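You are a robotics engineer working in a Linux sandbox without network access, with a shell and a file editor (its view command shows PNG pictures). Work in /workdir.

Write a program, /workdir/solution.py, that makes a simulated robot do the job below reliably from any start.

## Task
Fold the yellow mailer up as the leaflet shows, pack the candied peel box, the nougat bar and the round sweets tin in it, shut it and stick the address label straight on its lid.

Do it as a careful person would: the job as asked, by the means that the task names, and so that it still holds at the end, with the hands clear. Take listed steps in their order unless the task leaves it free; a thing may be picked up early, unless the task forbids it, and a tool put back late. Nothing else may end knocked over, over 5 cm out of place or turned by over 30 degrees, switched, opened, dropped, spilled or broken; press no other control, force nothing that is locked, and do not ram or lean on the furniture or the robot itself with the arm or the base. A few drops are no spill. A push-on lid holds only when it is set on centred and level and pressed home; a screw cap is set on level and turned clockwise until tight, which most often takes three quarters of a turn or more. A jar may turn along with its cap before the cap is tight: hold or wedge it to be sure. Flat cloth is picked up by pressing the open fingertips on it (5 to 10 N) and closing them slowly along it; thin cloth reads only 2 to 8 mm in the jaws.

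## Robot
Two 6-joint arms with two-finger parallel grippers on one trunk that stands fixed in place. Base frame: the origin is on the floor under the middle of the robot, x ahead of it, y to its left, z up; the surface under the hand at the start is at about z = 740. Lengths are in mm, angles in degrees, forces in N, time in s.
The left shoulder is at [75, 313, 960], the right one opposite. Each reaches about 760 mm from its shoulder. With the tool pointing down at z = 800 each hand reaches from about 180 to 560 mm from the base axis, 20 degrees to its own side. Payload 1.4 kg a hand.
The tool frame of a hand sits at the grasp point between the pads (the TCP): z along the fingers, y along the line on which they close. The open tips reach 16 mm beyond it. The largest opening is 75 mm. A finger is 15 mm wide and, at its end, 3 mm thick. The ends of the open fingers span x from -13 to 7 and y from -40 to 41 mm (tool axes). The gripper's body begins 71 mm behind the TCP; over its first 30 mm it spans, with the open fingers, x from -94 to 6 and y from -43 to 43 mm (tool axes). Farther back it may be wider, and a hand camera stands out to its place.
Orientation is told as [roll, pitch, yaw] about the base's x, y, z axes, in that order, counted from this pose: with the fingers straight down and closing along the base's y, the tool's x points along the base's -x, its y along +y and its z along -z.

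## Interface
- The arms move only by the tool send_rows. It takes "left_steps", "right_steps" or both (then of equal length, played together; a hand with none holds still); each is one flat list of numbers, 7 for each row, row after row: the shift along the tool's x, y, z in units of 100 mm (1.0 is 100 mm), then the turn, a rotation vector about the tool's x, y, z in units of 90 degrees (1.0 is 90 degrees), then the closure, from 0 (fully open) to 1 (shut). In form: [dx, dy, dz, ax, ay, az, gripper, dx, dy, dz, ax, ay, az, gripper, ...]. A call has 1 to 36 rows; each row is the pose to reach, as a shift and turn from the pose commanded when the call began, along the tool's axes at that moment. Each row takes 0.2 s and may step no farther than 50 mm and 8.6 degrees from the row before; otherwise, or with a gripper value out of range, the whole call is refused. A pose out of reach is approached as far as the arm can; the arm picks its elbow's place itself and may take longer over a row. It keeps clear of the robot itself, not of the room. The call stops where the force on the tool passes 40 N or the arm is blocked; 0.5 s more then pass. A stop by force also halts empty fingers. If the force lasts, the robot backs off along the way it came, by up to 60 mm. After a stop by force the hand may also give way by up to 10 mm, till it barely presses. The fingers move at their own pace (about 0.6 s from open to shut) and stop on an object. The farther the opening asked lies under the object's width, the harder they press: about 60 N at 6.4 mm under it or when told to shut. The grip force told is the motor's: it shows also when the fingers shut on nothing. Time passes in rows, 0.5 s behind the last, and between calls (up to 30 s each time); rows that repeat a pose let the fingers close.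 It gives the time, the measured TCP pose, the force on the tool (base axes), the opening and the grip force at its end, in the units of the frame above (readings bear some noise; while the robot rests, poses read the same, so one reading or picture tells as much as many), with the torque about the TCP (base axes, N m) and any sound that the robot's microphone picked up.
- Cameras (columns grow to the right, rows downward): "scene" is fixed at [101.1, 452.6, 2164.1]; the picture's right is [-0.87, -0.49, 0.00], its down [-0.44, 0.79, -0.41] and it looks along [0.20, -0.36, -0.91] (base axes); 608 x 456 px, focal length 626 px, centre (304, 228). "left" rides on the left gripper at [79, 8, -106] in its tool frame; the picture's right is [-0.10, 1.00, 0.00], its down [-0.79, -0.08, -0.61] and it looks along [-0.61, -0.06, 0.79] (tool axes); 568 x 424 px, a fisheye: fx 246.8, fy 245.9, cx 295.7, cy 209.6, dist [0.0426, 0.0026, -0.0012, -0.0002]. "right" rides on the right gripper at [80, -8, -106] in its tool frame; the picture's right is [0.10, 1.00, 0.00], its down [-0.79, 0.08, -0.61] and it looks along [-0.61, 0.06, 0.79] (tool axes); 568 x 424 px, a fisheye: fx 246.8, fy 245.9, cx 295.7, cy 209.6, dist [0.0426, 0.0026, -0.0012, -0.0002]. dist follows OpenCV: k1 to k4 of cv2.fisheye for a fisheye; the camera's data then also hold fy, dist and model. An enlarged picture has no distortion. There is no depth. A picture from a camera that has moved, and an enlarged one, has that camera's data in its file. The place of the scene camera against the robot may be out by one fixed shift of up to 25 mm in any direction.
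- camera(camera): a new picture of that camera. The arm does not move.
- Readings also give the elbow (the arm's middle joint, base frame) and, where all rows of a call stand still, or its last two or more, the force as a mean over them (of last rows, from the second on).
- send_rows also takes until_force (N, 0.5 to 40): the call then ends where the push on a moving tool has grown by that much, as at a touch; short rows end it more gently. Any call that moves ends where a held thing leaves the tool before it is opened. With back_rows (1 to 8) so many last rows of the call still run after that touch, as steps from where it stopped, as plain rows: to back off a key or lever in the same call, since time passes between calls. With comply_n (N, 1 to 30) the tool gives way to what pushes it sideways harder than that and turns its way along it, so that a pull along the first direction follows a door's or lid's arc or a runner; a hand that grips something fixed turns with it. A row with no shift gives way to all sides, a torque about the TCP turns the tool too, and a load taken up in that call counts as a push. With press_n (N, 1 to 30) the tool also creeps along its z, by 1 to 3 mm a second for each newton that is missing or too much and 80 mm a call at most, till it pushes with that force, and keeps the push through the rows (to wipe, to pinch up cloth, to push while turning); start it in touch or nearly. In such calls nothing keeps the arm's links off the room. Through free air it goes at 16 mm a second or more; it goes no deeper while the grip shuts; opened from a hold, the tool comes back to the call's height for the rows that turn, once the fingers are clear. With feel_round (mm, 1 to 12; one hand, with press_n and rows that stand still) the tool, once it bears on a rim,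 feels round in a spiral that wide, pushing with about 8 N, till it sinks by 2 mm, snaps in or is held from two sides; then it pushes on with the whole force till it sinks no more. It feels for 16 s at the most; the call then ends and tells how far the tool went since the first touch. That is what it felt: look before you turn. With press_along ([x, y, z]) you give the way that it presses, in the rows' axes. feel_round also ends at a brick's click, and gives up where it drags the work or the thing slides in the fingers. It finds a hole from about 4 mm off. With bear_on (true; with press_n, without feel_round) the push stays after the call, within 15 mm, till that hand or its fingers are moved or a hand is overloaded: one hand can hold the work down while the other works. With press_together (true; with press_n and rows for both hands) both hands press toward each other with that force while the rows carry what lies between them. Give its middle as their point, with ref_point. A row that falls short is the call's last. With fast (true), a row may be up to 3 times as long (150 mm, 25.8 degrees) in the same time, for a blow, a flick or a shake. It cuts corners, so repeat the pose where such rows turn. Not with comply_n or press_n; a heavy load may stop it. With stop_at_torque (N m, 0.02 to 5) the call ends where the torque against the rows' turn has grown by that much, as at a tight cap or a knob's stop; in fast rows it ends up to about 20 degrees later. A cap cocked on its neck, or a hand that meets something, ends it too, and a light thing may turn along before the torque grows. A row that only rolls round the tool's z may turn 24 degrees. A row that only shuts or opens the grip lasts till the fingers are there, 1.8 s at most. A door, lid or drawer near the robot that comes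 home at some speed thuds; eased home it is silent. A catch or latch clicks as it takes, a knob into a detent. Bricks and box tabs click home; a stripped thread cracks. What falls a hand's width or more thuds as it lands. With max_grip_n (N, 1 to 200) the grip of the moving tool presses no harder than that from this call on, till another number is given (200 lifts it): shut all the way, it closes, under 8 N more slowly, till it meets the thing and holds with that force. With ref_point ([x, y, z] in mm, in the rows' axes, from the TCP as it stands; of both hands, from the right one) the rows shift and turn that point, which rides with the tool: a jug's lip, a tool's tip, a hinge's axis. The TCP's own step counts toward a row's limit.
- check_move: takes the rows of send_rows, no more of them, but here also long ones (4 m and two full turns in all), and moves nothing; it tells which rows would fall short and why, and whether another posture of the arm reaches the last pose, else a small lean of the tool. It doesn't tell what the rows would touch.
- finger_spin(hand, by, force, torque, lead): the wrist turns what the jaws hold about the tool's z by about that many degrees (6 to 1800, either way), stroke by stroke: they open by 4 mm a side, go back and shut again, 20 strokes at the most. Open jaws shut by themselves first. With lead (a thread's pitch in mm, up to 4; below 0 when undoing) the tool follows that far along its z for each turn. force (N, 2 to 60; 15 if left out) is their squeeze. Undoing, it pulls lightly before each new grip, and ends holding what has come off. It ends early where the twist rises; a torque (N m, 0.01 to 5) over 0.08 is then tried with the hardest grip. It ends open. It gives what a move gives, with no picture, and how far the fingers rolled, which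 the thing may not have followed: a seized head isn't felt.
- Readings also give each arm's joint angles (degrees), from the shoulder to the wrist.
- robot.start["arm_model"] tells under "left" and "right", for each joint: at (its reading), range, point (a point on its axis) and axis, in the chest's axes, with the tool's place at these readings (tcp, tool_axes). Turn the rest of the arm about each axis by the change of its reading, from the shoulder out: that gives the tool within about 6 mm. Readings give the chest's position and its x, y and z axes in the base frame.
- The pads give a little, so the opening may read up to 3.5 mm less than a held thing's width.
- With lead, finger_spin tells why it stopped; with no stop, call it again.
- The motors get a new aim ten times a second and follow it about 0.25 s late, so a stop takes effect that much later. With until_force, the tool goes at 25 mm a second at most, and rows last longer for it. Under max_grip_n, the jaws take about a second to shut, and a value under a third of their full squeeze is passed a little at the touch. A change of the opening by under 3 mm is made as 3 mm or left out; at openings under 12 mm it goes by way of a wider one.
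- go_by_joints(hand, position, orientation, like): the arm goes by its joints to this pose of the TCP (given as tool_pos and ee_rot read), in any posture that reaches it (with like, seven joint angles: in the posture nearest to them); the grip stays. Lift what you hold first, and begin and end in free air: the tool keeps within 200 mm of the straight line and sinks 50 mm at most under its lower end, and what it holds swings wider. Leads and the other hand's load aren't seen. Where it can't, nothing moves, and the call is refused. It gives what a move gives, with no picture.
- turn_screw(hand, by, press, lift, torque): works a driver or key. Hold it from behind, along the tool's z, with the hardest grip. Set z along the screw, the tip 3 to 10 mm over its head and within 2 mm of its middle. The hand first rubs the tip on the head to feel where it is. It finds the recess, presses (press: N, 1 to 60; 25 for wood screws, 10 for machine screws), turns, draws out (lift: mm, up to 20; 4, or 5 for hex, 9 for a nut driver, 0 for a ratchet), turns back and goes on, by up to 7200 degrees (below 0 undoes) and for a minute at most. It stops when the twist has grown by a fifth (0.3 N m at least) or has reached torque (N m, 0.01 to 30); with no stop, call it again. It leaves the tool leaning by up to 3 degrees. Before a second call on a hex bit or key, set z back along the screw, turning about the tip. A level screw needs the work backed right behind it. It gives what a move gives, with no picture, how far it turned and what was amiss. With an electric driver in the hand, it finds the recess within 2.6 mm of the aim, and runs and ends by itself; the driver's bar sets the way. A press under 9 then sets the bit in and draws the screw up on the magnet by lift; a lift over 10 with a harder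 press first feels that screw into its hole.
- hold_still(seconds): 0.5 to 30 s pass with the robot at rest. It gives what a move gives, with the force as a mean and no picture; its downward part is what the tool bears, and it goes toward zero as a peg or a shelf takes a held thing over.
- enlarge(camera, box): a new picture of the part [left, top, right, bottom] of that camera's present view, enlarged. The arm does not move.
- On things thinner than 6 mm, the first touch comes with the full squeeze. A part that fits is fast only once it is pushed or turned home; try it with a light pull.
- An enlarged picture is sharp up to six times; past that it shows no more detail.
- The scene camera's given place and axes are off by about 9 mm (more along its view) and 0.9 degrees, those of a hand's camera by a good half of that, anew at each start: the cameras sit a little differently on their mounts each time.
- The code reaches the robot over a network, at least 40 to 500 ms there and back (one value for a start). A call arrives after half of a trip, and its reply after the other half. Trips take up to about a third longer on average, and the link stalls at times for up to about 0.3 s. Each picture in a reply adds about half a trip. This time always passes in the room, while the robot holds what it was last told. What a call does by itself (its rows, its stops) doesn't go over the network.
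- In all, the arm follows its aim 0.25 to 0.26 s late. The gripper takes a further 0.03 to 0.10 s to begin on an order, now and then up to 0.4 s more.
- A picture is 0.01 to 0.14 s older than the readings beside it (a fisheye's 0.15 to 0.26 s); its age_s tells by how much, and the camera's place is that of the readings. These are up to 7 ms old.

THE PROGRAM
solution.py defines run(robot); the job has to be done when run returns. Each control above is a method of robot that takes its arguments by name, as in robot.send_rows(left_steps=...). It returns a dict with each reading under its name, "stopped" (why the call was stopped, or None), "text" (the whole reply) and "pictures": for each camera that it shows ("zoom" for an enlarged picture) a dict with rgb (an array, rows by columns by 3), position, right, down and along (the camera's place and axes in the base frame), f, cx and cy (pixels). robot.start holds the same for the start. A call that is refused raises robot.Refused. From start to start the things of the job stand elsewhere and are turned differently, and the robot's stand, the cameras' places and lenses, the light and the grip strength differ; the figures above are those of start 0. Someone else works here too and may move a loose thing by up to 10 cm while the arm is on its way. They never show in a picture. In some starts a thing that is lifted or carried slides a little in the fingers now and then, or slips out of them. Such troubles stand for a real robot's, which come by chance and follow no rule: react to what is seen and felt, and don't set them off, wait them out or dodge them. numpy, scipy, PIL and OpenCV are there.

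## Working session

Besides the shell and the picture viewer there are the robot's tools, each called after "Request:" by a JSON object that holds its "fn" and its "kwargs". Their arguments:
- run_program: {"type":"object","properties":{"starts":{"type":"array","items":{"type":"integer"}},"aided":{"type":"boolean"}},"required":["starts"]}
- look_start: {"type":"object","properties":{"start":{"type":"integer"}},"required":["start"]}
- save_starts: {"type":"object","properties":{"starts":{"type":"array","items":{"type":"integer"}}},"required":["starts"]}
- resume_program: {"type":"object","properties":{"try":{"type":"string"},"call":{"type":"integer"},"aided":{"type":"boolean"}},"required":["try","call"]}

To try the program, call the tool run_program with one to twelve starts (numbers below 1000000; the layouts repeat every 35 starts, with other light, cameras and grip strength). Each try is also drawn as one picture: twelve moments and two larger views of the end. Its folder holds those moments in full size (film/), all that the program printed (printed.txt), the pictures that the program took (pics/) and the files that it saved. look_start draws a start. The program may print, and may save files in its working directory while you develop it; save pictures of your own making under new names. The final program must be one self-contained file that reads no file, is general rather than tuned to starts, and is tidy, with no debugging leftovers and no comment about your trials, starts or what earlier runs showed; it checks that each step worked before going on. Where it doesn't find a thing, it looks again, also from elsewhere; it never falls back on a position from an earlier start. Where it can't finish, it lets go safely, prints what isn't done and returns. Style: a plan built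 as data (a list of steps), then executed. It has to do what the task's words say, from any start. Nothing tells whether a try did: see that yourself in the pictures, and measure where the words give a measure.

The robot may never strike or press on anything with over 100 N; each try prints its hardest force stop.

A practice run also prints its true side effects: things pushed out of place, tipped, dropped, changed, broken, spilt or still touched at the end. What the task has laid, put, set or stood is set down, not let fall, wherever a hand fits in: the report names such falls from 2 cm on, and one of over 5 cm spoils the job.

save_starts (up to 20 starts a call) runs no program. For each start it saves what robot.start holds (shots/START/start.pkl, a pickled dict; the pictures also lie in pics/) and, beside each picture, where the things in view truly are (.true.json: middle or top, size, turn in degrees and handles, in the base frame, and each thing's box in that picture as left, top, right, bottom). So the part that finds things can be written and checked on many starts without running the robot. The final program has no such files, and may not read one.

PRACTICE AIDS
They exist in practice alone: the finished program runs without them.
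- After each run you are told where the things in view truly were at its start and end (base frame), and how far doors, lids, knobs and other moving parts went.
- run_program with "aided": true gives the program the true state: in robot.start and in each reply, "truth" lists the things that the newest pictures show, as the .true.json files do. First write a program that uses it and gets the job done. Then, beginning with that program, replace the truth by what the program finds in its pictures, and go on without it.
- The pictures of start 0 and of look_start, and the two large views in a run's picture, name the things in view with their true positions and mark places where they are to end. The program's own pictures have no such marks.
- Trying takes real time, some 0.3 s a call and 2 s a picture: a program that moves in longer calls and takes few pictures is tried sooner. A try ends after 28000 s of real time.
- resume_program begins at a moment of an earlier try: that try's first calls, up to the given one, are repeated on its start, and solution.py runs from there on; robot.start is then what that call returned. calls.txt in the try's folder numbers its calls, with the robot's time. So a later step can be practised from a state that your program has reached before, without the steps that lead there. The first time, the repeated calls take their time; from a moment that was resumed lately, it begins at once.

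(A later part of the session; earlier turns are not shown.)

```bash
cd /workdir; cat dev/mailer.py dev/things.py
```

```text
from ctl import *


def rectangle(u0, u1, v0, v1):
    return np.array([(u0, v0), (u1, v0), (u1, v1), (u0, v1)], float)


def panel_table():
    """Each panel's parent, a point on its crease, the crease's axis and its outline, all as the blank lies flat."""
    ear = np.array([(84.9, 56.5), (130.5, 56.5), (134.4, 60.5), (134.4, 108.5), (109.5, 122.8), (84.9, 124.5)])
    wing = np.array([(76.6, 129), (88, 130.5), (99, 135), (110, 142), (125, 156), (140, 173), (140, 201.5), (76.6, 223.5)])
    tuck = np.array([(-71.8, 229.6), (71.8, 229.6), (71.8, 274), (69, 286), (61, 293.5), (49, 296), (-49, 296), (-61, 293.5), (-69, 286), (-71.8, 274)])
    table = {'base': (None, (0, 54), (-1, 0, 0), rectangle(-88.3, 88.3, -54, 54)),
             'F': ('base', (0, -54), (-1, 0, 0), np.array([(-84.9, -126.3), (-11, -126.3), (0, -115.5), (11, -126.3), (84.9, -126.3), (84.9, -54), (-84.9, -54)])),
             'B': ('base', (0, 54), (1, 0, 0), rectangle(-84.9, 84.9, 54, 127)),
             'lid': ('B', (0, 127), (1, 0, 0), rectangle(-76.6, 76.6, 127, 229.6)),
             'tuck': ('lid', (0, 229.6), (1, 0, 0), tuck)}
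    for s, n in ((1, 'r'), (-1, 'l')):
        for name, parent, u, outline in [('fe', 'F', 84.9, ear * [1, -1]), ('be', 'B', 84.9, ear), ('W', 'lid', 76.6, wing),
                                         ('O', 'base', 88.3, rectangle(88.3, 161.3, -54.8, 54.8)),
                                         ('T', n + 'O', 161.3, rectangle(161.3, 168.2, -51, 51)),
                                         ('I', n + 'T', 168.2, np.array([(168.2, -51), (238, -48), (238, 48), (168.2, 51)]))]:
            table[n + name] = (parent, (s * u, 0), (0, -s, 0), outline * [s, 1])
    return table


PANELS = panel_table()


def panel_frames(angles):
    """For each panel, the motion that takes it from the flat blank to its folded place."""
    frames = {None: np.eye(4)}
    for name, (parent, point, axis, _) in PANELS.items():
        R = cv2.Rodrigues(np.radians(angles.get(name, 0.)) * np.array(axis, float))[0]
        point = np.array([*point, CARD / 2])
        frames[name] = frames[parent] @ rigid(R, point - R @ point)
    return frames


def rim_samples():
    out = {}
    for name, (_, _, _, outline) in PANELS.items():
        if cv2.contourArea(outline.astype(np.float32), True) < 0:
            outline = outline[::-1]
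        p, n, _ = edge_samples(outline, 5., 6.5) if name[1:] != 'T' else (np.zeros((0, 2)),) * 3
        keep = ~((np.abs(p[:, 0]) > 237) & (np.abs(np.abs(p[:, 1]) - 28) < 13))
        out[name] = np.c_[p, np.zeros(len(p))][keep], np.c_[-n[:, 1], n[:, 0], np.zeros(len(p))][keep]
    return out


RIMS = rim_samples()


class Mailer:
    """Where the mailer stands and how far each crease is folded: x, y, yaw and an angle for each panel."""

    def __init__(self, pose):
        self.state = {'x': pose[0, 3], 'y': pose[1, 3], 'yaw': np.degrees(np.arctan2(pose[1, 0], pose[0, 0]))}

    @property
    def pose(self):
        return flat_pose(self.state['x'], self.state['y'], self.state['yaw'])

    @staticmethod
    def frames(state):
        pose = flat_pose(state['x'], state['y'], state['yaw'])
        return {name: pose @ T for name, T in panel_frames(state).items() if name}

    def faces(self, state, eye):
        """Each panel's frame, on that face of the card which is turned toward the eye."""
        return {name: T @ rigid(p=[0, 0, 0.3 + (CARD - 0.6) * (T[:3, 2] @ (eye - T[:3, 3]) > 0)]) for name, T in self.frames(state).items()}

    def corners(self, state, eye=(0, 0, 2000)):
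        return [apply(T, np.c_[PANELS[name][3], np.zeros(len(PANELS[name][3]))]) for name, T in self.faces(state, eye).items()]

    def silhouette(self, view, state, scale=1.):
        corners = self.corners(state, view.pose[:3, 3])
        px = np.round(((view.project(np.vstack(corners)) + 0.5) * scale - 0.5) * 16).astype(np.int32)
        mask = np.zeros((np.array(view.bright.shape) * scale).astype(int), np.uint8)
        for outline in np.split(px, np.cumsum([len(c) for c in corners])[:-1]):
            cv2.fillPoly(mask, [outline], 1, shift=4)
        return mask

    def rim(self, state, eye):
        frames = self.faces(state, eye)
        return (np.vstack([apply(frames[name], p) for name, (p, _) in RIMS.items()]),
                np.vstack([d @ frames[name][:3, :3].T for name, (_, d) in RIMS.items()]))

    def search(self, view, votes, spans, rounds=2):
        """Try each free value in turn over its span, for the silhouette that covers the yellow best."""
        small = cv2.resize(votes, None, fx=0.5, fy=0.5, interpolation=cv2.INTER_AREA)
        start = dict(self.state)
        for k in range(rounds):
            for name, span in spans.items():
                values = self.state.get(name, 0.) + np.linspace(-span, span, 13) / (1 + 2 * k)
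                scores = [np.sum(small[:m.shape[0], :m.shape[1]] * m) - 6 * ((x - start.get(name, 0.)) / span) ** 2 for x in values
                          for m in [self.silhouette(view, {**self.state, name: x}, 0.5)]]
                self.state[name] = values[np.argmax(scores)]

    def refine(self, view, votes, spans, reaches=(8, 4, 2)):
        """Lay the silhouette's rim on the yellow's edges; tells how many of its points in sight were met, and of how many."""
        names, start, eye = list(spans), dict(self.state), view.pose[:3, 3]
        usual, spread = np.array([start.get(n, 0.) for n in names]), np.array([spans[n] for n in names], float)
        for reach in reaches:
            X, D = self.rim(self.state, eye)
            px = view.project(X)
            along = view.project(X + D) - px
            n = np.c_[along[:, 1], -along[:, 0]] / (np.linalg.norm(along, axis=1, keepdims=True) + 1e-9)
            mask = self.silhouette(view, self.state).astype(np.float32)
            cover = view.sample(mask, px[:, None] + np.array([-7, -3, 3, 7])[None, :, None] * n[:, None])
            side = cover[:, :2].mean(1) - cover[:, 2:].mean(1)
            n *= np.sign(side)[:, None]
            ts = np.arange(-reach - 3, reach + 3.01, 0.5)
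            line = px[:, None] + ts[None, :, None] * n[:, None]
            y, known = view.sample(view.yellow, line), view.sample(votes, line) != 0
            drop = y[:, 4:-8] - y[:, 8:-4]
            k = np.argmax(drop, 1).clip(1, drop.shape[1] - 2)
            a, b, c = (drop[np.arange(len(k)), k + i] for i in (-1, 0, 1))
            edge = px + (ts[k + 6] + 0.5 * np.clip((a - c) / (2 * np.minimum(a - 2 * b + c, -1e-6)), -1, 1))[:, None] * n
            sight = (np.abs(side) > 0.9) & known[:, 0] & known[:, -1]
            ok = sight & (b > 0.12) & (b >= np.maximum(a, c))

            def errors(x):
                at = view.project(self.rim({**start, **dict(zip(names, usual + spread * x))}, eye)[0][ok])
                return np.r_[np.sum((at - edge[ok]) * n[ok], 1), x * 0.7]
            now = (np.array([self.state.get(n, 0.) for n in names]) - usual) / spread
            fit = least_squares(errors, now, loss='cauchy', f_scale=reach / 3, max_nfev=5, diff_step=None)
            self.state.update(zip(names, usual + spread * fit.x))
        return int(np.sum(np.abs(fit.fun[:ok.sum()]) < 1.2)), int(sight.sum())


def bridge_flutes(view, near):
    """Paint over the card's cut edges where there is card on both sides of them."""
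    size = int(2.6 * view.f[0] / np.linalg.norm(near - view.pose[:3, 3])) * 2 + 3
    view.yellow = cv2.morphologyEx(cv2.GaussianBlur(view.yellow, (0, 0), 0.6), cv2.MORPH_CLOSE, cv2.getStructuringElement(cv2.MORPH_ELLIPSE, (size, size)))


def yellow_votes(view, split):
    """For each pixel: 1 where the card is, -1 where the table is, 0 for what may hide the card (dark, white or grey)."""
    smooth = cv2.GaussianBlur(view.rgb.astype(np.float32), (0, 0), 1.2)
    total = smooth.sum(2) + 30
    warm = (smooth[..., 0] - smooth[..., 2]) / total
    return np.where(view.yellow > split[0], 1, np.where((warm > split[1]) & (view.bright > split[2]), -1, 0)).astype(np.float32)


def colour_split(view, mailer):
    """Limits between the card, the table and the robot, from a picture in which the mailer's place is known."""
    mask = mailer.silhouette(view, mailer.state)
    inside = cv2.erode(mask, np.ones((7, 7))) > 0
    around = (cv2.dilate(mask, np.ones((31, 31))) > 0) & (cv2.dilate(mask, np.ones((9, 9))) == 0)
    r, g, b = np.median(view.rgb[around].astype(float), 0)
    return (np.median(view.yellow[inside]) + np.median(view.yellow[around])) / 2, 0.62 * (r - b) / (r + g + b + 30), 0.35 * r


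def locate(rig, **spans):
    """Look where the mailer is now; `spans` tells which creases may have moved, and how far."""
    box = rig.mailer
    view = rig.zoom(np.vstack(box.corners(box.state)), 14)
    bridge_flutes(view, rig.box[:3, 3])
    votes = yellow_votes(view, rig.split)
    spans = {'x': 18, 'y': 18, 'yaw': 9, **spans}
    box.search(view, votes, spans)
    met, seen = box.refine(view, votes, spans)
    rig.box, rig.view, rig.votes = box.pose, view, votes
    return met, seen
from mailer import *


def circle(u, v, radius):
    turns = np.linspace(0, 2 * np.pi, 24, endpoint=False)
    return np.c_[u + radius * np.cos(turns), v + radius * np.sin(turns)]


# How a thing looks from above: patches of colour, each painted over those before it. The first is its surroundings, the second its
# outline, and a patch without a colour may look anyhow. `top` is its height over the table, `depth` that of its sides.
Thing = namedtuple('Thing', 'name top depth patches')
BOARD_COLOUR = (200, 170, 130)
NOUGAT = Thing('nougat bar', 26, 17, [
    (BOARD_COLOUR, rectangle(-59, 59, -26, 26)), ((228, 215, 198), rectangle(-50, 50, -17, 17)), ((55, 130, 50), rectangle(-50, -34.7, -17, 17)),
    ((228, 215, 105), circle(-42.3, 0, 5.5)), ((190, 160, 142), rectangle(-22.5, 38, -1.3, 10)), ((195, 183, 165), rectangle(-12, 27, -12, -6))])
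PEEL = Thing('candied peel box', 26, 17, [
    (BOARD_COLOUR, rectangle(-47, 47, -34, 34)), ((52, 122, 62), rectangle(-38, 38, -25, 25)), ((110, 160, 90), rectangle(-33, -10, -8, 11)),
    ((228, 195, 45), circle(-17.4, -3.5, 7.5)), ((135, 172, 135), rectangle(-5, 34, 0, 10)), ((100, 152, 105), rectangle(2, 27, -10, -5))])
TIN = Thing('round sweets tin', 26, 17, [
    (BOARD_COLOUR, circle(0, 0, 35.5)), ((190, 36, 34), circle(0, 0, 26.5)), ((228, 205, 105), circle(0, 5.7, 11.4)),
    ((212, 125, 118), rectangle(-15, 15, -16.7, -10.5))])
BOARD = Thing('board', 9, 9, [
    ((175, 130, 85), rectangle(-91, 91, -136, 136)), (BOARD_COLOUR, rectangle(-75, 75, -120, 120)), (None, rectangle(-57, 57, -110, 104))])
LABEL = Thing('address label', 75, 0, [
    ((66, 68, 76), rectangle(-54, 54, -5, 92)), ((232, 228, 228), rectangle(-30, 30, -40, 40)), ((215, 150, 150), rectangle(-24, 24, 25.5, 34)),
    ((195, 190, 190), rectangle(-25, 22, -6, 7)), ((150, 147, 147), rectangle(-20.5, 20.5, -34, -15.5))])


def tones(rgb):
    """Colours as ratios, which light and a camera's cast only shift."""
    r, g, b = np.moveaxis(np.log(np.asarray(rgb, np.float32) + 20), -1, 0)
    return np.stack([r - g, b - g, 0.6 * g], -1)


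def portrait(thing, step, turn=0., eye=(0, 0, 1)):
    """The thing's top as a picture, and which of its pixels count: not those in which an eye over there sees its sides."""
    size = int(max(np.linalg.norm(outline, axis=1).max() for _, outline in thing.patches) / step) + 1
    outline = thing.patches[1][1]
    sides = cv2.convexHull(np.vstack([outline, outline + thing.depth * np.array(eye[:2]) / eye[2]]).astype(np.float32))[:, 0]
    picture, counts = np.full((6 * size + 3, 6 * size + 3, 3), thing.patches[0][0], np.float32), np.zeros((6 * size + 3,) * 2, np.float32)
    for k, (colour, patch) in enumerate([thing.patches[0], (thing.patches[1][0], sides), *thing.patches[1:]]):
        corners = [np.round((patch @ rot([0, 0, 1], turn)[:2, :2].T * 3 / step + 3 * size + 1) * 16).astype(np.int32)]
        cv2.fillPoly(counts, corners, float(bool(colour) and k != 1), shift=4)
        cv2.fillPoly(picture, corners, colour or thing.patches[1][0], shift=4)
    picture, counts = (cv2.resize(x, None, fx=1 / 3, fy=1 / 3, interpolation=cv2.INTER_AREA) for x in (picture, counts))
    return tones(cv2.GaussianBlur(picture, (0, 0), 0.7)), counts


def spot(view, thing, middle, half, turns=range(0, 360, 6), step=3.):
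    """Where round `middle` the picture looks most like the thing."""
    plane = flat_pose(*middle, 0, TABLE + thing.top)
    field, best = tones(top_view(view, blurred(view, plane[:3, 3], 0.5 * step), plane, (half, half), step)), (-np.inf,)
    for turn in turns:
        model, counts = portrait(thing, step, turn, (view.pose[:3, 3] - plane[:3, 3]) @ rot([0, 0, 1], turn))
        counts /= counts.sum()
        model -= np.tensordot(counts, model, 2)
        shared = sum(cv2.filter2D(field[..., c], -1, counts * model[..., c]) for c in range(3))
        spread = cv2.filter2D(np.sum(field ** 2, 2), -1, counts) - np.sum(cv2.filter2D(field, -1, counts) ** 2, 2)
        _, score, _, at = cv2.minMaxLoc(2 * shared / (spread + np.sum(counts[..., None] * model ** 2)))
        best = max(best, (score, *(np.array(at) * step - half), turn))
    return plane @ flat_pose(*best[1:], 0)


def blurred(view, at, width):
    return cv2.GaussianBlur(view.rgb.astype(np.float32), (0, 0), max(width * view.f[0] / np.linalg.norm(at - view.pose[:3, 3]), 0.4))


def fit_thing(view, thing, pose, rise=0.):
    """Lay the thing's portrait on the picture, starting from this pose; its height may change by about `rise`.
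    Gives the pose of its top and the likeness, which is 1 at best."""
    for step in (3., 1.2):
        model, counts = portrait(thing, step, 0, apply(inv(pose), view.pose[:3, 3]))
        points = np.c_[(np.argwhere(counts > 0.5)[:, ::-1] - len(counts) // 2) * step, np.zeros(np.sum(counts > 0.5))][None]
        model, field = model[counts > 0.5] - model[counts > 0.5].mean(0), tones(blurred(view, pose[:3, 3], 0.6 * step))

        def placed(x):
            return pose @ twist([10 * x[0], 10 * x[1], rise * x[2], 0, 0, 10 * x[3]])

        def colours(x):
            seen = view.sample(field, view.project(apply(placed(x), points)))[0]
            return seen - seen.mean(0)
        x = np.zeros(4)
        for _ in range(7):
            seen = colours(x)
            slopes = np.array([np.ravel(colours(x + d) - colours(x - d)) / 0.2 for d in 0.1 * np.eye(4)] + [np.ravel(model * c) for c in np.eye(3)])
            x -= np.clip(np.linalg.solve(slopes @ slopes.T + 1e-3 * len(seen) * np.diag([1, 1, 1, 1, 1e-3, 1e-3, 1e-3]) / 20, slopes @ seen.ravel())[:4], -0.4, 0.4)
        pose, seen = placed(x), colours(x)
    return pose, 2 * np.sum(seen * model) / (np.sum(seen ** 2) + np.sum(model ** 2))


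def fit_outline(view, image, T, outline, spread, reaches=(8, 4, 2)):
    """Move a flat outline from pose T onto the edges of a patch that is bright in `image`; `spread` tells how far each of the
    six ways may go. Gives the pose and the share of the outline that was met."""
    p, n, _ = edge_samples(outline, 2.5, 0.)
    X, N, spread, x = np.c_[p, 0 * p[:, 0]], np.c_[n, 0 * n[:, 0]], np.array(spread, float), np.zeros(6)
    for reach in reaches:
        pose, ts = T @ twist(x * spread), np.arange(-reach - 1.5, reach + 1.51, 0.25)
        values = view.sample(image, view.project(apply(pose, X[:, None] + ts[None, :, None] * N[:, None])))
        drop = values[:, 3:-9] - values[:, 9:-3]
        k = np.argmax(drop, 1).clip(1, drop.shape[1] - 2)
        a, b, c = (drop[np.arange(len(k)), k + i] for i in (-1, 0, 1))
        t = ts[k + 6] + 0.125 * np.clip((a - c) / np.minimum(a - 2 * b + c, -1e-6), -2, 2)
        ok = (b > 0.35 * np.percentile(b, 80)) & (b >= np.maximum(a, c))
        edge = view.project(apply(pose, X + t[:, None] * N))[ok]
        along = (view.project(apply(pose, X + np.cross([0, 0, 1], N))) - view.project(apply(pose, X)))[ok]
        across = along[:, ::-1] * [1, -1] / np.sum(along ** 2, 1, keepdims=True)
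        fit = least_squares(lambda x: np.r_[np.sum((view.project(apply(T @ twist(x * spread), X[ok])) - edge) * across, 1), x * 0.5],
                            x, loss='cauchy', f_scale=reach / 4, max_nfev=8)
        x = fit.x
    return T @ twist(x * spread), np.sum(np.abs(fit.fun[:-6]) < 0.8) / len(X)


def whiteness(view, at):
    """How white each pixel is, with print of a few millimetres painted over."""
    size = int(2.5 * view.f[0] / np.linalg.norm(at - view.pose[:3, 3])) * 2 + 3
    white = cv2.GaussianBlur(view.rgb.astype(np.float32), (0, 0), 0.7).min(2)
    return cv2.morphologyEx(white, cv2.MORPH_CLOSE, cv2.getStructuringElement(cv2.MORPH_ELLIPSE, (size, size)))
```

```bash
cd /workdir; cat dev/fold.py
```

```text
from mailer import *
from harness import note, log, snap, seen, save

HAND = {1: 'right', -1: 'left'}
UP = np.array([0, 0, 1.])


def placed(rig, ways):
    """Waypoints given in the mailer's frame, in the base frame."""
    ways = [w if isinstance(w, Way) else Way(w) for w in ways]
    return [w._replace(pose=rig.box @ w.pose, force=rig.box[:3, :3] @ np.array(w.force, float)) for w in ways]


def go(rig, side, ways, speed=70, settle=0, **options):
    rig.move(speed, settle, options, **{HAND[side]: placed(rig, ways)})


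def raised(T, height):
    return rigid(p=[0, 0, height]) @ T


def moved(T, u=0., v=0., z=0.):
    return rigid(p=[u, v, z]) @ T


def fly(rig, side, pose, gap, height=60, within=1.5, out=0, via=()):
    """Go through free air to a pose in the mailer's frame, coming in from `height` above it and `out` to the side."""
    hand = HAND[side]
    poses = [rig.box @ T for T in (*via, moved(pose, side * out, 0, height))]
    rig.move(220, **{hand: [Way(P, gap=gap) for P in rig.route(hand, *poses)]})
    rig.reach(110, within, **{hand: rig.box @ pose})


def leave(rig, side, height=70, out=30):
    arm = rig.arm[HAND[side]]
    rig.move(120, **{arm.hand: [arm.goal, rigid(p=rig.box[:3, 0] * side * out + UP * height) @ arm.goal]})


def park(rig, *sides):
    rig.move(250, **{HAND[side]: rig.route(HAND[side], park_pose(HAND[side])) for side in sides})


def room(rig, side, poses):
    return min(rig.arm[HAND[side]].margin(rig.box @ T) for T in poses)


def hold_base(rig, side, force=22):
    """Press the base on the table with both fingertips."""
    arm = rig.arm[HAND[side]]
    arm.point = np.array([6, 0, 16.])
    at = lambda z: hand_pose([side * 50, 4, z], [side, 0, 0], side * 35, -7, arm.point)
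    fly(rig, side, at(22), 30, 70, 2.5, 0, [moved(at(22), side * 130, -15, 90)])
    go(rig, side, [at(1), Way(at(1), -force * UP)], 30)


def let_go_base(rig, side):
    T = inv(rig.box) @ rig.arm[HAND[side]].goal
    go(rig, side, [T, moved(T, 0, 0, 15), moved(T, side * 40, -5, 90), moved(T, side * 170, -15, 110)], 120)


def hold_flap(rig, side, v=0, force=24):
    """Press the flat side wall on the table, clear of all that the front and back walls sweep."""
    rig.arm[HAND[side]].point = TIP
    at = lambda z: aim([side * 155, v, z], side, 28)
    fly(rig, side, at(28), 0, within=2.5)
    go(rig, side, [at(3), Way(at(3), -force * UP)], 30)


def shift(rig, x, y, yaw, ends, span=143.5, squeeze=3.):
    """Slide the blank to this pose between the fingertips of both hands, each at the front (-1) or back (1) edge of a side wall."""
    target = flat_pose(x, y, yaw)
    at = lambda side, off, z: hand_pose([side * (span + off), ends[side] * (57.5 + off), z], [side, 0, 0])
    push = lambda side: np.array([-side * squeeze, -ends[side] * 1.5, -4])
    for hand in HANDS:
        rig.arm[hand].point = TIP
    rig.move(220, **{hand: [Way(P, gap=0) for P in rig.route(hand, rig.box @ at(side, 7, 90))] for side, hand in HAND.items()})
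    rig.reach(110, 2.5, **{hand: rig.box @ at(side, 7, 18) for side, hand in HAND.items()})
    rig.move(28, 1, **{hand: placed(rig, [at(side, 7, 0), Way(at(side, 7, 0), -4 * UP), Way(at(side, 0, 0), push(side))]) for side, hand in HAND.items()})
    note(rig, 'pressed')
    paths = {hand: [] for hand in HANDS}
    for t in (0.05, 0.25, 0.5, 0.75, 1):
        T = between(rig.box, target, t)
        for side, hand in HAND.items():
            way = apply(target, at(side, 0, 0)[:3, 3]) - apply(rig.box, at(side, 0, 0)[:3, 3])
            paths[hand].append(Way(T @ at(side, 0, 0), T[:3, :3] @ push(side) + 1.3 * way / max(np.linalg.norm(way), 8)))
    rig.move(45, 2, **paths)
    rig.mailer.state.update(x=x, y=y, yaw=yaw)
    rig.box = target
    note(rig, 'shifted')
    rig.move(90, **{hand: placed(rig, [at(side, 5, 1), at(side, 12, 40), raised(at(side, 12, 100), 0)]) for side, hand in HAND.items()})


def peel(rig, sides, pivot, out, straight, squeeze, weight, top=55):
    """Raise a flat flap: one fingertip holds the card at the crease, the other finger's pad takes the flap's edge along.
    The places are given for the right hand; of `sides`, the hand does it that can lean farthest."""
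    def pose(side, lean, z=CARD):
        way, edge = np.array([side * out[0], out[1], 0.]), np.array([side * straight[0], straight[1], 0.])
        inner = np.array([0, -(OPEN / 2 + 1.2) * np.sign(np.cross(-UP, edge) @ way), 16])
        return hand_pose([side * pivot[0], pivot[1], z], edge, *(-lean * way[:2]), inner), inner, way
    top, _, side = max((lean, min(room(rig, s, [pose(s, -2)[0], pose(s, lean)[0]]), 99), s) for s in sides for lean in range(20, top + 1, 5)
                       if lean == 20 or room(rig, s, [pose(s, -2)[0], pose(s, lean)[0]]) > 7)
    arm, at = rig.arm[HAND[side]], lambda lean, z=CARD: pose(side, lean, z)[0]
    _, inner, way = pose(side, 0)
    push = -weight * UP - 2 * way
    arm.point = inner * [1, 0.4, 1]
    fly(rig, side, at(-2, 22), OPEN, within=1.)
    go(rig, side, [Way(at(-2), -2 * UP), Way(at(-2), -0.7 * weight * UP)], 30, 1)
    note(rig, 'down', [arm.hand])
    go(rig, side, [Way(at(-2), push, 0)], 30, 4, max_grip_n=squeeze)
    arm.point = inner
    note(rig, 'shut', [arm.hand])
    if arm.width > 58:
        go(rig, side, [Way(at(lean), push) for lean in np.linspace(0, top, 6)], 45, 2)
    held = arm.width > 58
    note(rig, f'top {top}', [arm.hand])
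    rig.move(40, 1, {'max_grip_n': 200}, **{arm.hand: Way(arm.goal, arm.force, OPEN)})
    leave(rig, side, 60, 0)
    park(rig, side)
    return held


def polar(angle, r):
    return r * np.cos(np.radians(angle)), r * np.sin(np.radians(angle))


def back_wall_pose(side, angle):
    """The shut fingers behind the lid: at first under its far corner, and once it is upright with their tips on its face."""
    along = np.interp(angle, [15, 50, 90, 130, 145], [178, 164, 146, 118, 102])
    behind = np.interp(angle, [15, 50, 90, 130], [40, 31, 7, 6])
    (a, b), (c, d) = polar(angle, along), polar(angle - 90, behind)
    return aim([side * np.interp(angle, [15, 35], [50, 38]), 54 + a + c + np.interp(angle, [15, 75], [17, 0]), b + d + 1.4], side,
               np.interp(angle, [15, 35, 100, 160], [42, 50, 50, 35]), np.interp(angle, [30, 75], [-30, 0]), np.interp(angle, [110, 160], [0, 50]))


def dwell(rig, seconds):
    for _ in range(int(np.ceil(seconds / 30))):
        rig.wait(seconds / np.ceil(seconds / 30))


def fold_back_wall(rig, side, top=147, seconds=50):
    arm = rig.arm[HAND[side]]
    arm.point = TIP
    at = lambda u, z: aim([side * u, 251, z], side, 40, -30)
    way = lambda a: Way(back_wall_pose(side, a), (0, *polar(a + 90, 1.5)))
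    fly(rig, side, at(86, 9), 0, 110, 2.5)
    go(rig, side, [at(60, 8)], 50); note(rig, 'under', [arm.hand])
    go(rig, side, [way(a) for a in (20, 28, 35, 50, 60, 70, 80, 90, 100, 110, 120, 130, 138, top)], 80, 2); note(rig, 'top')
    dwell(rig, seconds); note(rig, 'dwelt')
    back = [back_wall_pose(side, a) for a in (138, 125, 110, 95)]
    go(rig, side, back + [aim([side * 60, 85, 150], side, 50), aim([side * 175, 100, 170], side, 50)], 110); note(rig, 'off')


def front_wall_way(side, angle):
    """The outer finger's pad on the front wall's edge, and from upright on its tip on the wall's face."""
    v, z = np.array([np.interp(angle, [8, 20, 40, 60, 90, 120, 150, 170], row) for row in
                     ([-126, -122, -110, -90, -57, -27, -5, 2], [2.5, 13, 35, 51, 56, 52, 32, 12])])
    gap = np.interp(angle, [110, 150], [36, 14])
    return Way(hand_pose([-side * 35, v, z], [side, 0, 0], side * 28, np.interp(angle, [0, 90], [-18, -12]), [6, side * gap / 2, 16]), gap=gap)


def fold_front_wall(rig, side, top, start):
    arm = rig.arm[HAND[side]]
    arm.point = np.array([6, side * 18, 16.])
    first = front_wall_way(side, start)
    fly(rig, side, rigid(p=[0, -14, 0]) @ raised(first.pose, max(6 - apply(first.pose, arm.point)[2], 0)), first.gap, 70, 2)
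    note(rig, 'beside', [arm.hand])
    go(rig, side, [front_wall_way(side, a)._replace(force=(0, *polar(90 - a, 2.5)) if a > 45 else (0, 2, 1.5)) for a in (start, 40, 60, 90, 120, top)], 50, 2); note(rig, 'top')
    dwell(rig, 40); note(rig, 'dwelt')
    go(rig, side, [front_wall_way(side, a) for a in (120, 90)] + [rigid(p=[0, -25, 30]) @ front_wall_way(side, 90).pose], 90); note(rig, 'off')
    leave(rig, side, 50, 60)


def push_away(rig, x):
    """Push the blank away from the robot by the raised ends of its side walls."""
    at = lambda side, v, z: hand_pose([side * 224, v, z], [side, 0, 0])
    far = x - rig.box[0, 3]
    for hand in HANDS:
        rig.arm[hand].point = TIP
    rig.move(220, **{hand: [Way(P, gap=0) for P in rig.route(hand, rig.box @ at(side, -64, 90))] for side, hand in HAND.items()})
    rig.reach(110, 1.5, **{hand: rig.box @ at(side, -64, 7) for side, hand in HAND.items()})
    rig.move(50, 2, **{hand: placed(rig, [at(side, far - 53, 7)]) for side, hand in HAND.items()})
    rig.move(120, **{hand: placed(rig, [at(side, far - 62, 12), at(side, far - 66, 110)]) for side, hand in HAND.items()})
    rig.mailer.state['x'] = x
    rig.box = rig.mailer.pose


def ear_pose(side, end, wall, angle, off=0.):
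    """The shut fingertips on the outer face of an ear that stands at this angle to its wall."""
    (c, s), (a, b) = polar(wall, 1), polar(angle, 1)
    up, inward, out = np.array([0, end * c, s]), np.array([0, -end * s, c]), np.array([side, 0, 0])
    height, radius = np.interp(angle, [100, 150], [26, 18]), np.interp(angle, [0, 50, 110, 150], [36, 31, 31, 35])
    tip = [side * 84.9, end * 54, 1.4] + height * up + radius * (a * out + b * inward) + (6.5 + off) * (b * out - a * inward)
    turn = np.interp(angle, [0, 30, 60, 90, 120, 150], [0, 0, -12, -25, -35, -42] if end > 0 else [-5, -9, -14, -18, -18, -18])
    return aim(tip, side, 50, turn)


def fold_ear(rig, side, end, top=158):
    """Sweep an ear round with the shut fingers, far enough for it to stay square to its wall."""
    arm = rig.arm[HAND[side]]
    arm.point = TIP
    wall = rig.mailer.state['B' if end > 0 else 'F']
    at = lambda angle, off=0.: ear_pose(side, end, wall + np.interp(angle, [0, 60, 130], [3, 3, -7]), angle, off)
    push = lambda angle: 1.5 * np.array([-side * np.sin(np.radians(angle)), -end * np.cos(np.radians(angle)), 0])
    fly(rig, side, rigid(p=[side * 35, 0, 22]) @ at(0, 14), 0, 60, 4)
    rig.reach(90, 2.5, **{arm.hand: rig.box @ at(0, 14)})
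    for angles in ((0, 20, 40), (60, 80), (100, 120), (140, top)):
        go(rig, side, [Way(at(a), push(a)) for a in angles], 70, 1); note(rig, f'ear {angles[-1]}', [arm.hand])
    rig.wait(2); note(rig, 'ear top', [arm.hand])
    go(rig, side, [at(a) for a in (140, 120, 100, 80)] + [aim([side * 125, end * 5, 50], side, 50, -15), aim([side * 175, 0, 85], side, 50, -5)], 110); note(rig, 'ear off', [arm.hand])


def set_upright(rig, side):
    """Push the back and front walls upright again, after their ears have drawn them outward."""
    arm, state = rig.arm[HAND[side]], rig.mailer.state
    arm.point = TIP
    back = lambda u, v: aim([side * u, v, 100], side, 50, np.interp(v, [62, 130], [4, -16]))
    front = lambda v: hand_pose([side * 55, v, 55], [side, 0, 0], side * 28, -14)
    far = 86 + 100 / np.tan(np.radians(state['B']))
    go(rig, side, [back(205, 40), back(190, far), back(160, far)], 140)
    go(rig, side, [back(66, far), Way(back(66, far - 20), (0, -1, 0)), Way(back(66, 57), (0, -1, 0))], 70, 3); note(rig, 'B upright', [arm.hand])
    go(rig, side, [back(66, 95), back(175, 100), back(205, 90), back(205, -20)], 120); note(rig, 'off', [arm.hand])
    far = -80 - 55 / np.tan(np.radians(state['F']))
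    fly(rig, side, front(far), 0, 45, 6, 90)
    go(rig, side, [Way(front(far + 15), (0, 1, 0)), Way(front(-56), (0, 1, 0))], 70, 3); note(rig, 'F upright', [arm.hand])
    go(rig, side, [front(-85), moved(front(-90), side * 60, 0, 45), moved(front(-60), side * 160, 0, 45)], 120); note(rig, 'off', [arm.hand])


ROLL_PATH = [(247, 7, 20, 0), (235, 7, 20, 0), (225, 24, 28, 0), (201, 53, 40, 0), (169, 91, 45, 20), (122, 113, 48, 60), (85, 113, 48, 75), (62, 107, 48, 75),
             (46, 96, 42, 74), (39, 75, 30, 67), (44, 52, 15, 55), (56, 36, 5, 39), (70, 29, 0, 23)]


def roll_way(side, u, z, lean, gap):
    return Way(hand_pose([side * u, -4, z], [0, -1, 0], side * lean, np.interp(u, [120, 220], [-30, -20]), [0, side * gap / 2, 16]), gap=gap)


def roll_side(rig, side):
    """Raise a side wall, roll its inner wall over the ears and pinch the tabs into their slots."""
    arm = rig.arm[HAND[side]]
    arm.point = TIP
    ways = [roll_way(side, *p) for p in ROLL_PATH]
    fly(rig, side, ways[0].pose, 0, 70, 1.5)
    steps = np.diff(np.array(ROLL_PATH)[:, :2], axis=0)
    ways = [way._replace(force=1.2 * np.array([side * d[0], 0, d[1]]) / np.linalg.norm(d)) for way, d in zip(ways[1:], steps)]
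    for part in (ways[:5], ways[5:7], ways[7:9], ways[9:11], ways[11:]):
        go(rig, side, part, 60, 1); note(rig, 'roll', [arm.hand])




PALM = np.array([6, 0, -60.])


def wall_pose(side, z):
    """The jaws astride a side wall, with the edge of the palm at this height."""
    return hand_pose([side * 84.5, -41, z], [0, -1, 0], 0, -27, PALM)


def lock_side(rig, side):
    """Pinch the rolled wall lightly, so that its tabs stand over their slots, and press its top with the palm till both have clicked."""
    arm, before = rig.arm[HAND[side]], rig.clicks
    press = lambda force, gap=None: Way(wall_pose(side, 77), -force * UP, gap)
    arm.point = PALM
    go(rig, side, [Way(wall_pose(side, 88), gap=15), press(3)], 30)
    for squeeze, force in ((8, 28), (14, 32), (5, 32)):
        go(rig, side, [press(3, 0)], 30, 5, max_grip_n=squeeze); note(rig, 'pinch', [arm.hand])
        go(rig, side, [press(force)], 30, 3); note(rig, f'press {force}', [arm.hand])
        for _ in range(4):
            locked = rig.clicks >= before + 2
            rig.wait(4); note(rig, f'press {force}', [arm.hand])
            if locked:
                go(rig, side, [press(32, 13)], 30, 12); note(rig, 'home', [arm.hand])
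                return go(rig, side, [press(3)], 30)
        go(rig, side, [press(3), press(3, 16)], 30, 2)
    raise Trouble('the tabs of a side wall did not click into the base')


def grip_wall(rig, side, force=14):
    """From astride a locked side wall: grip it and hold the box down."""
    go(rig, side, [Way(wall_pose(side, 76), -3 * UP, 0)], 30, 5, max_grip_n=20)
    go(rig, side, [Way(wall_pose(side, 76), -force * UP)], 30)


def drag(rig, side, x, y, yaw=-90):
    """Slide the box to this pose by the side wall that the hand grips."""
    go(rig, side, [wall_pose(side, 76)], 30)
    rig.mailer.state.update(x=x, y=y, yaw=yaw)
    rig.box = rig.mailer.pose
    rig.reach(60, 3, **{HAND[side]: rig.box @ wall_pose(side, 76)})
    go(rig, side, [Way(wall_pose(side, 76), -14 * UP)], 30, 1)


def let_go_wall(rig, side):
    go(rig, side, [wall_pose(side, 77)], 30)
    go(rig, side, [Way(wall_pose(side, 78), gap=34)], 30, 2, max_grip_n=200)
    go(rig, side, [wall_pose(side, 110), moved(wall_pose(side, 165), 0, -15)], 110)
```

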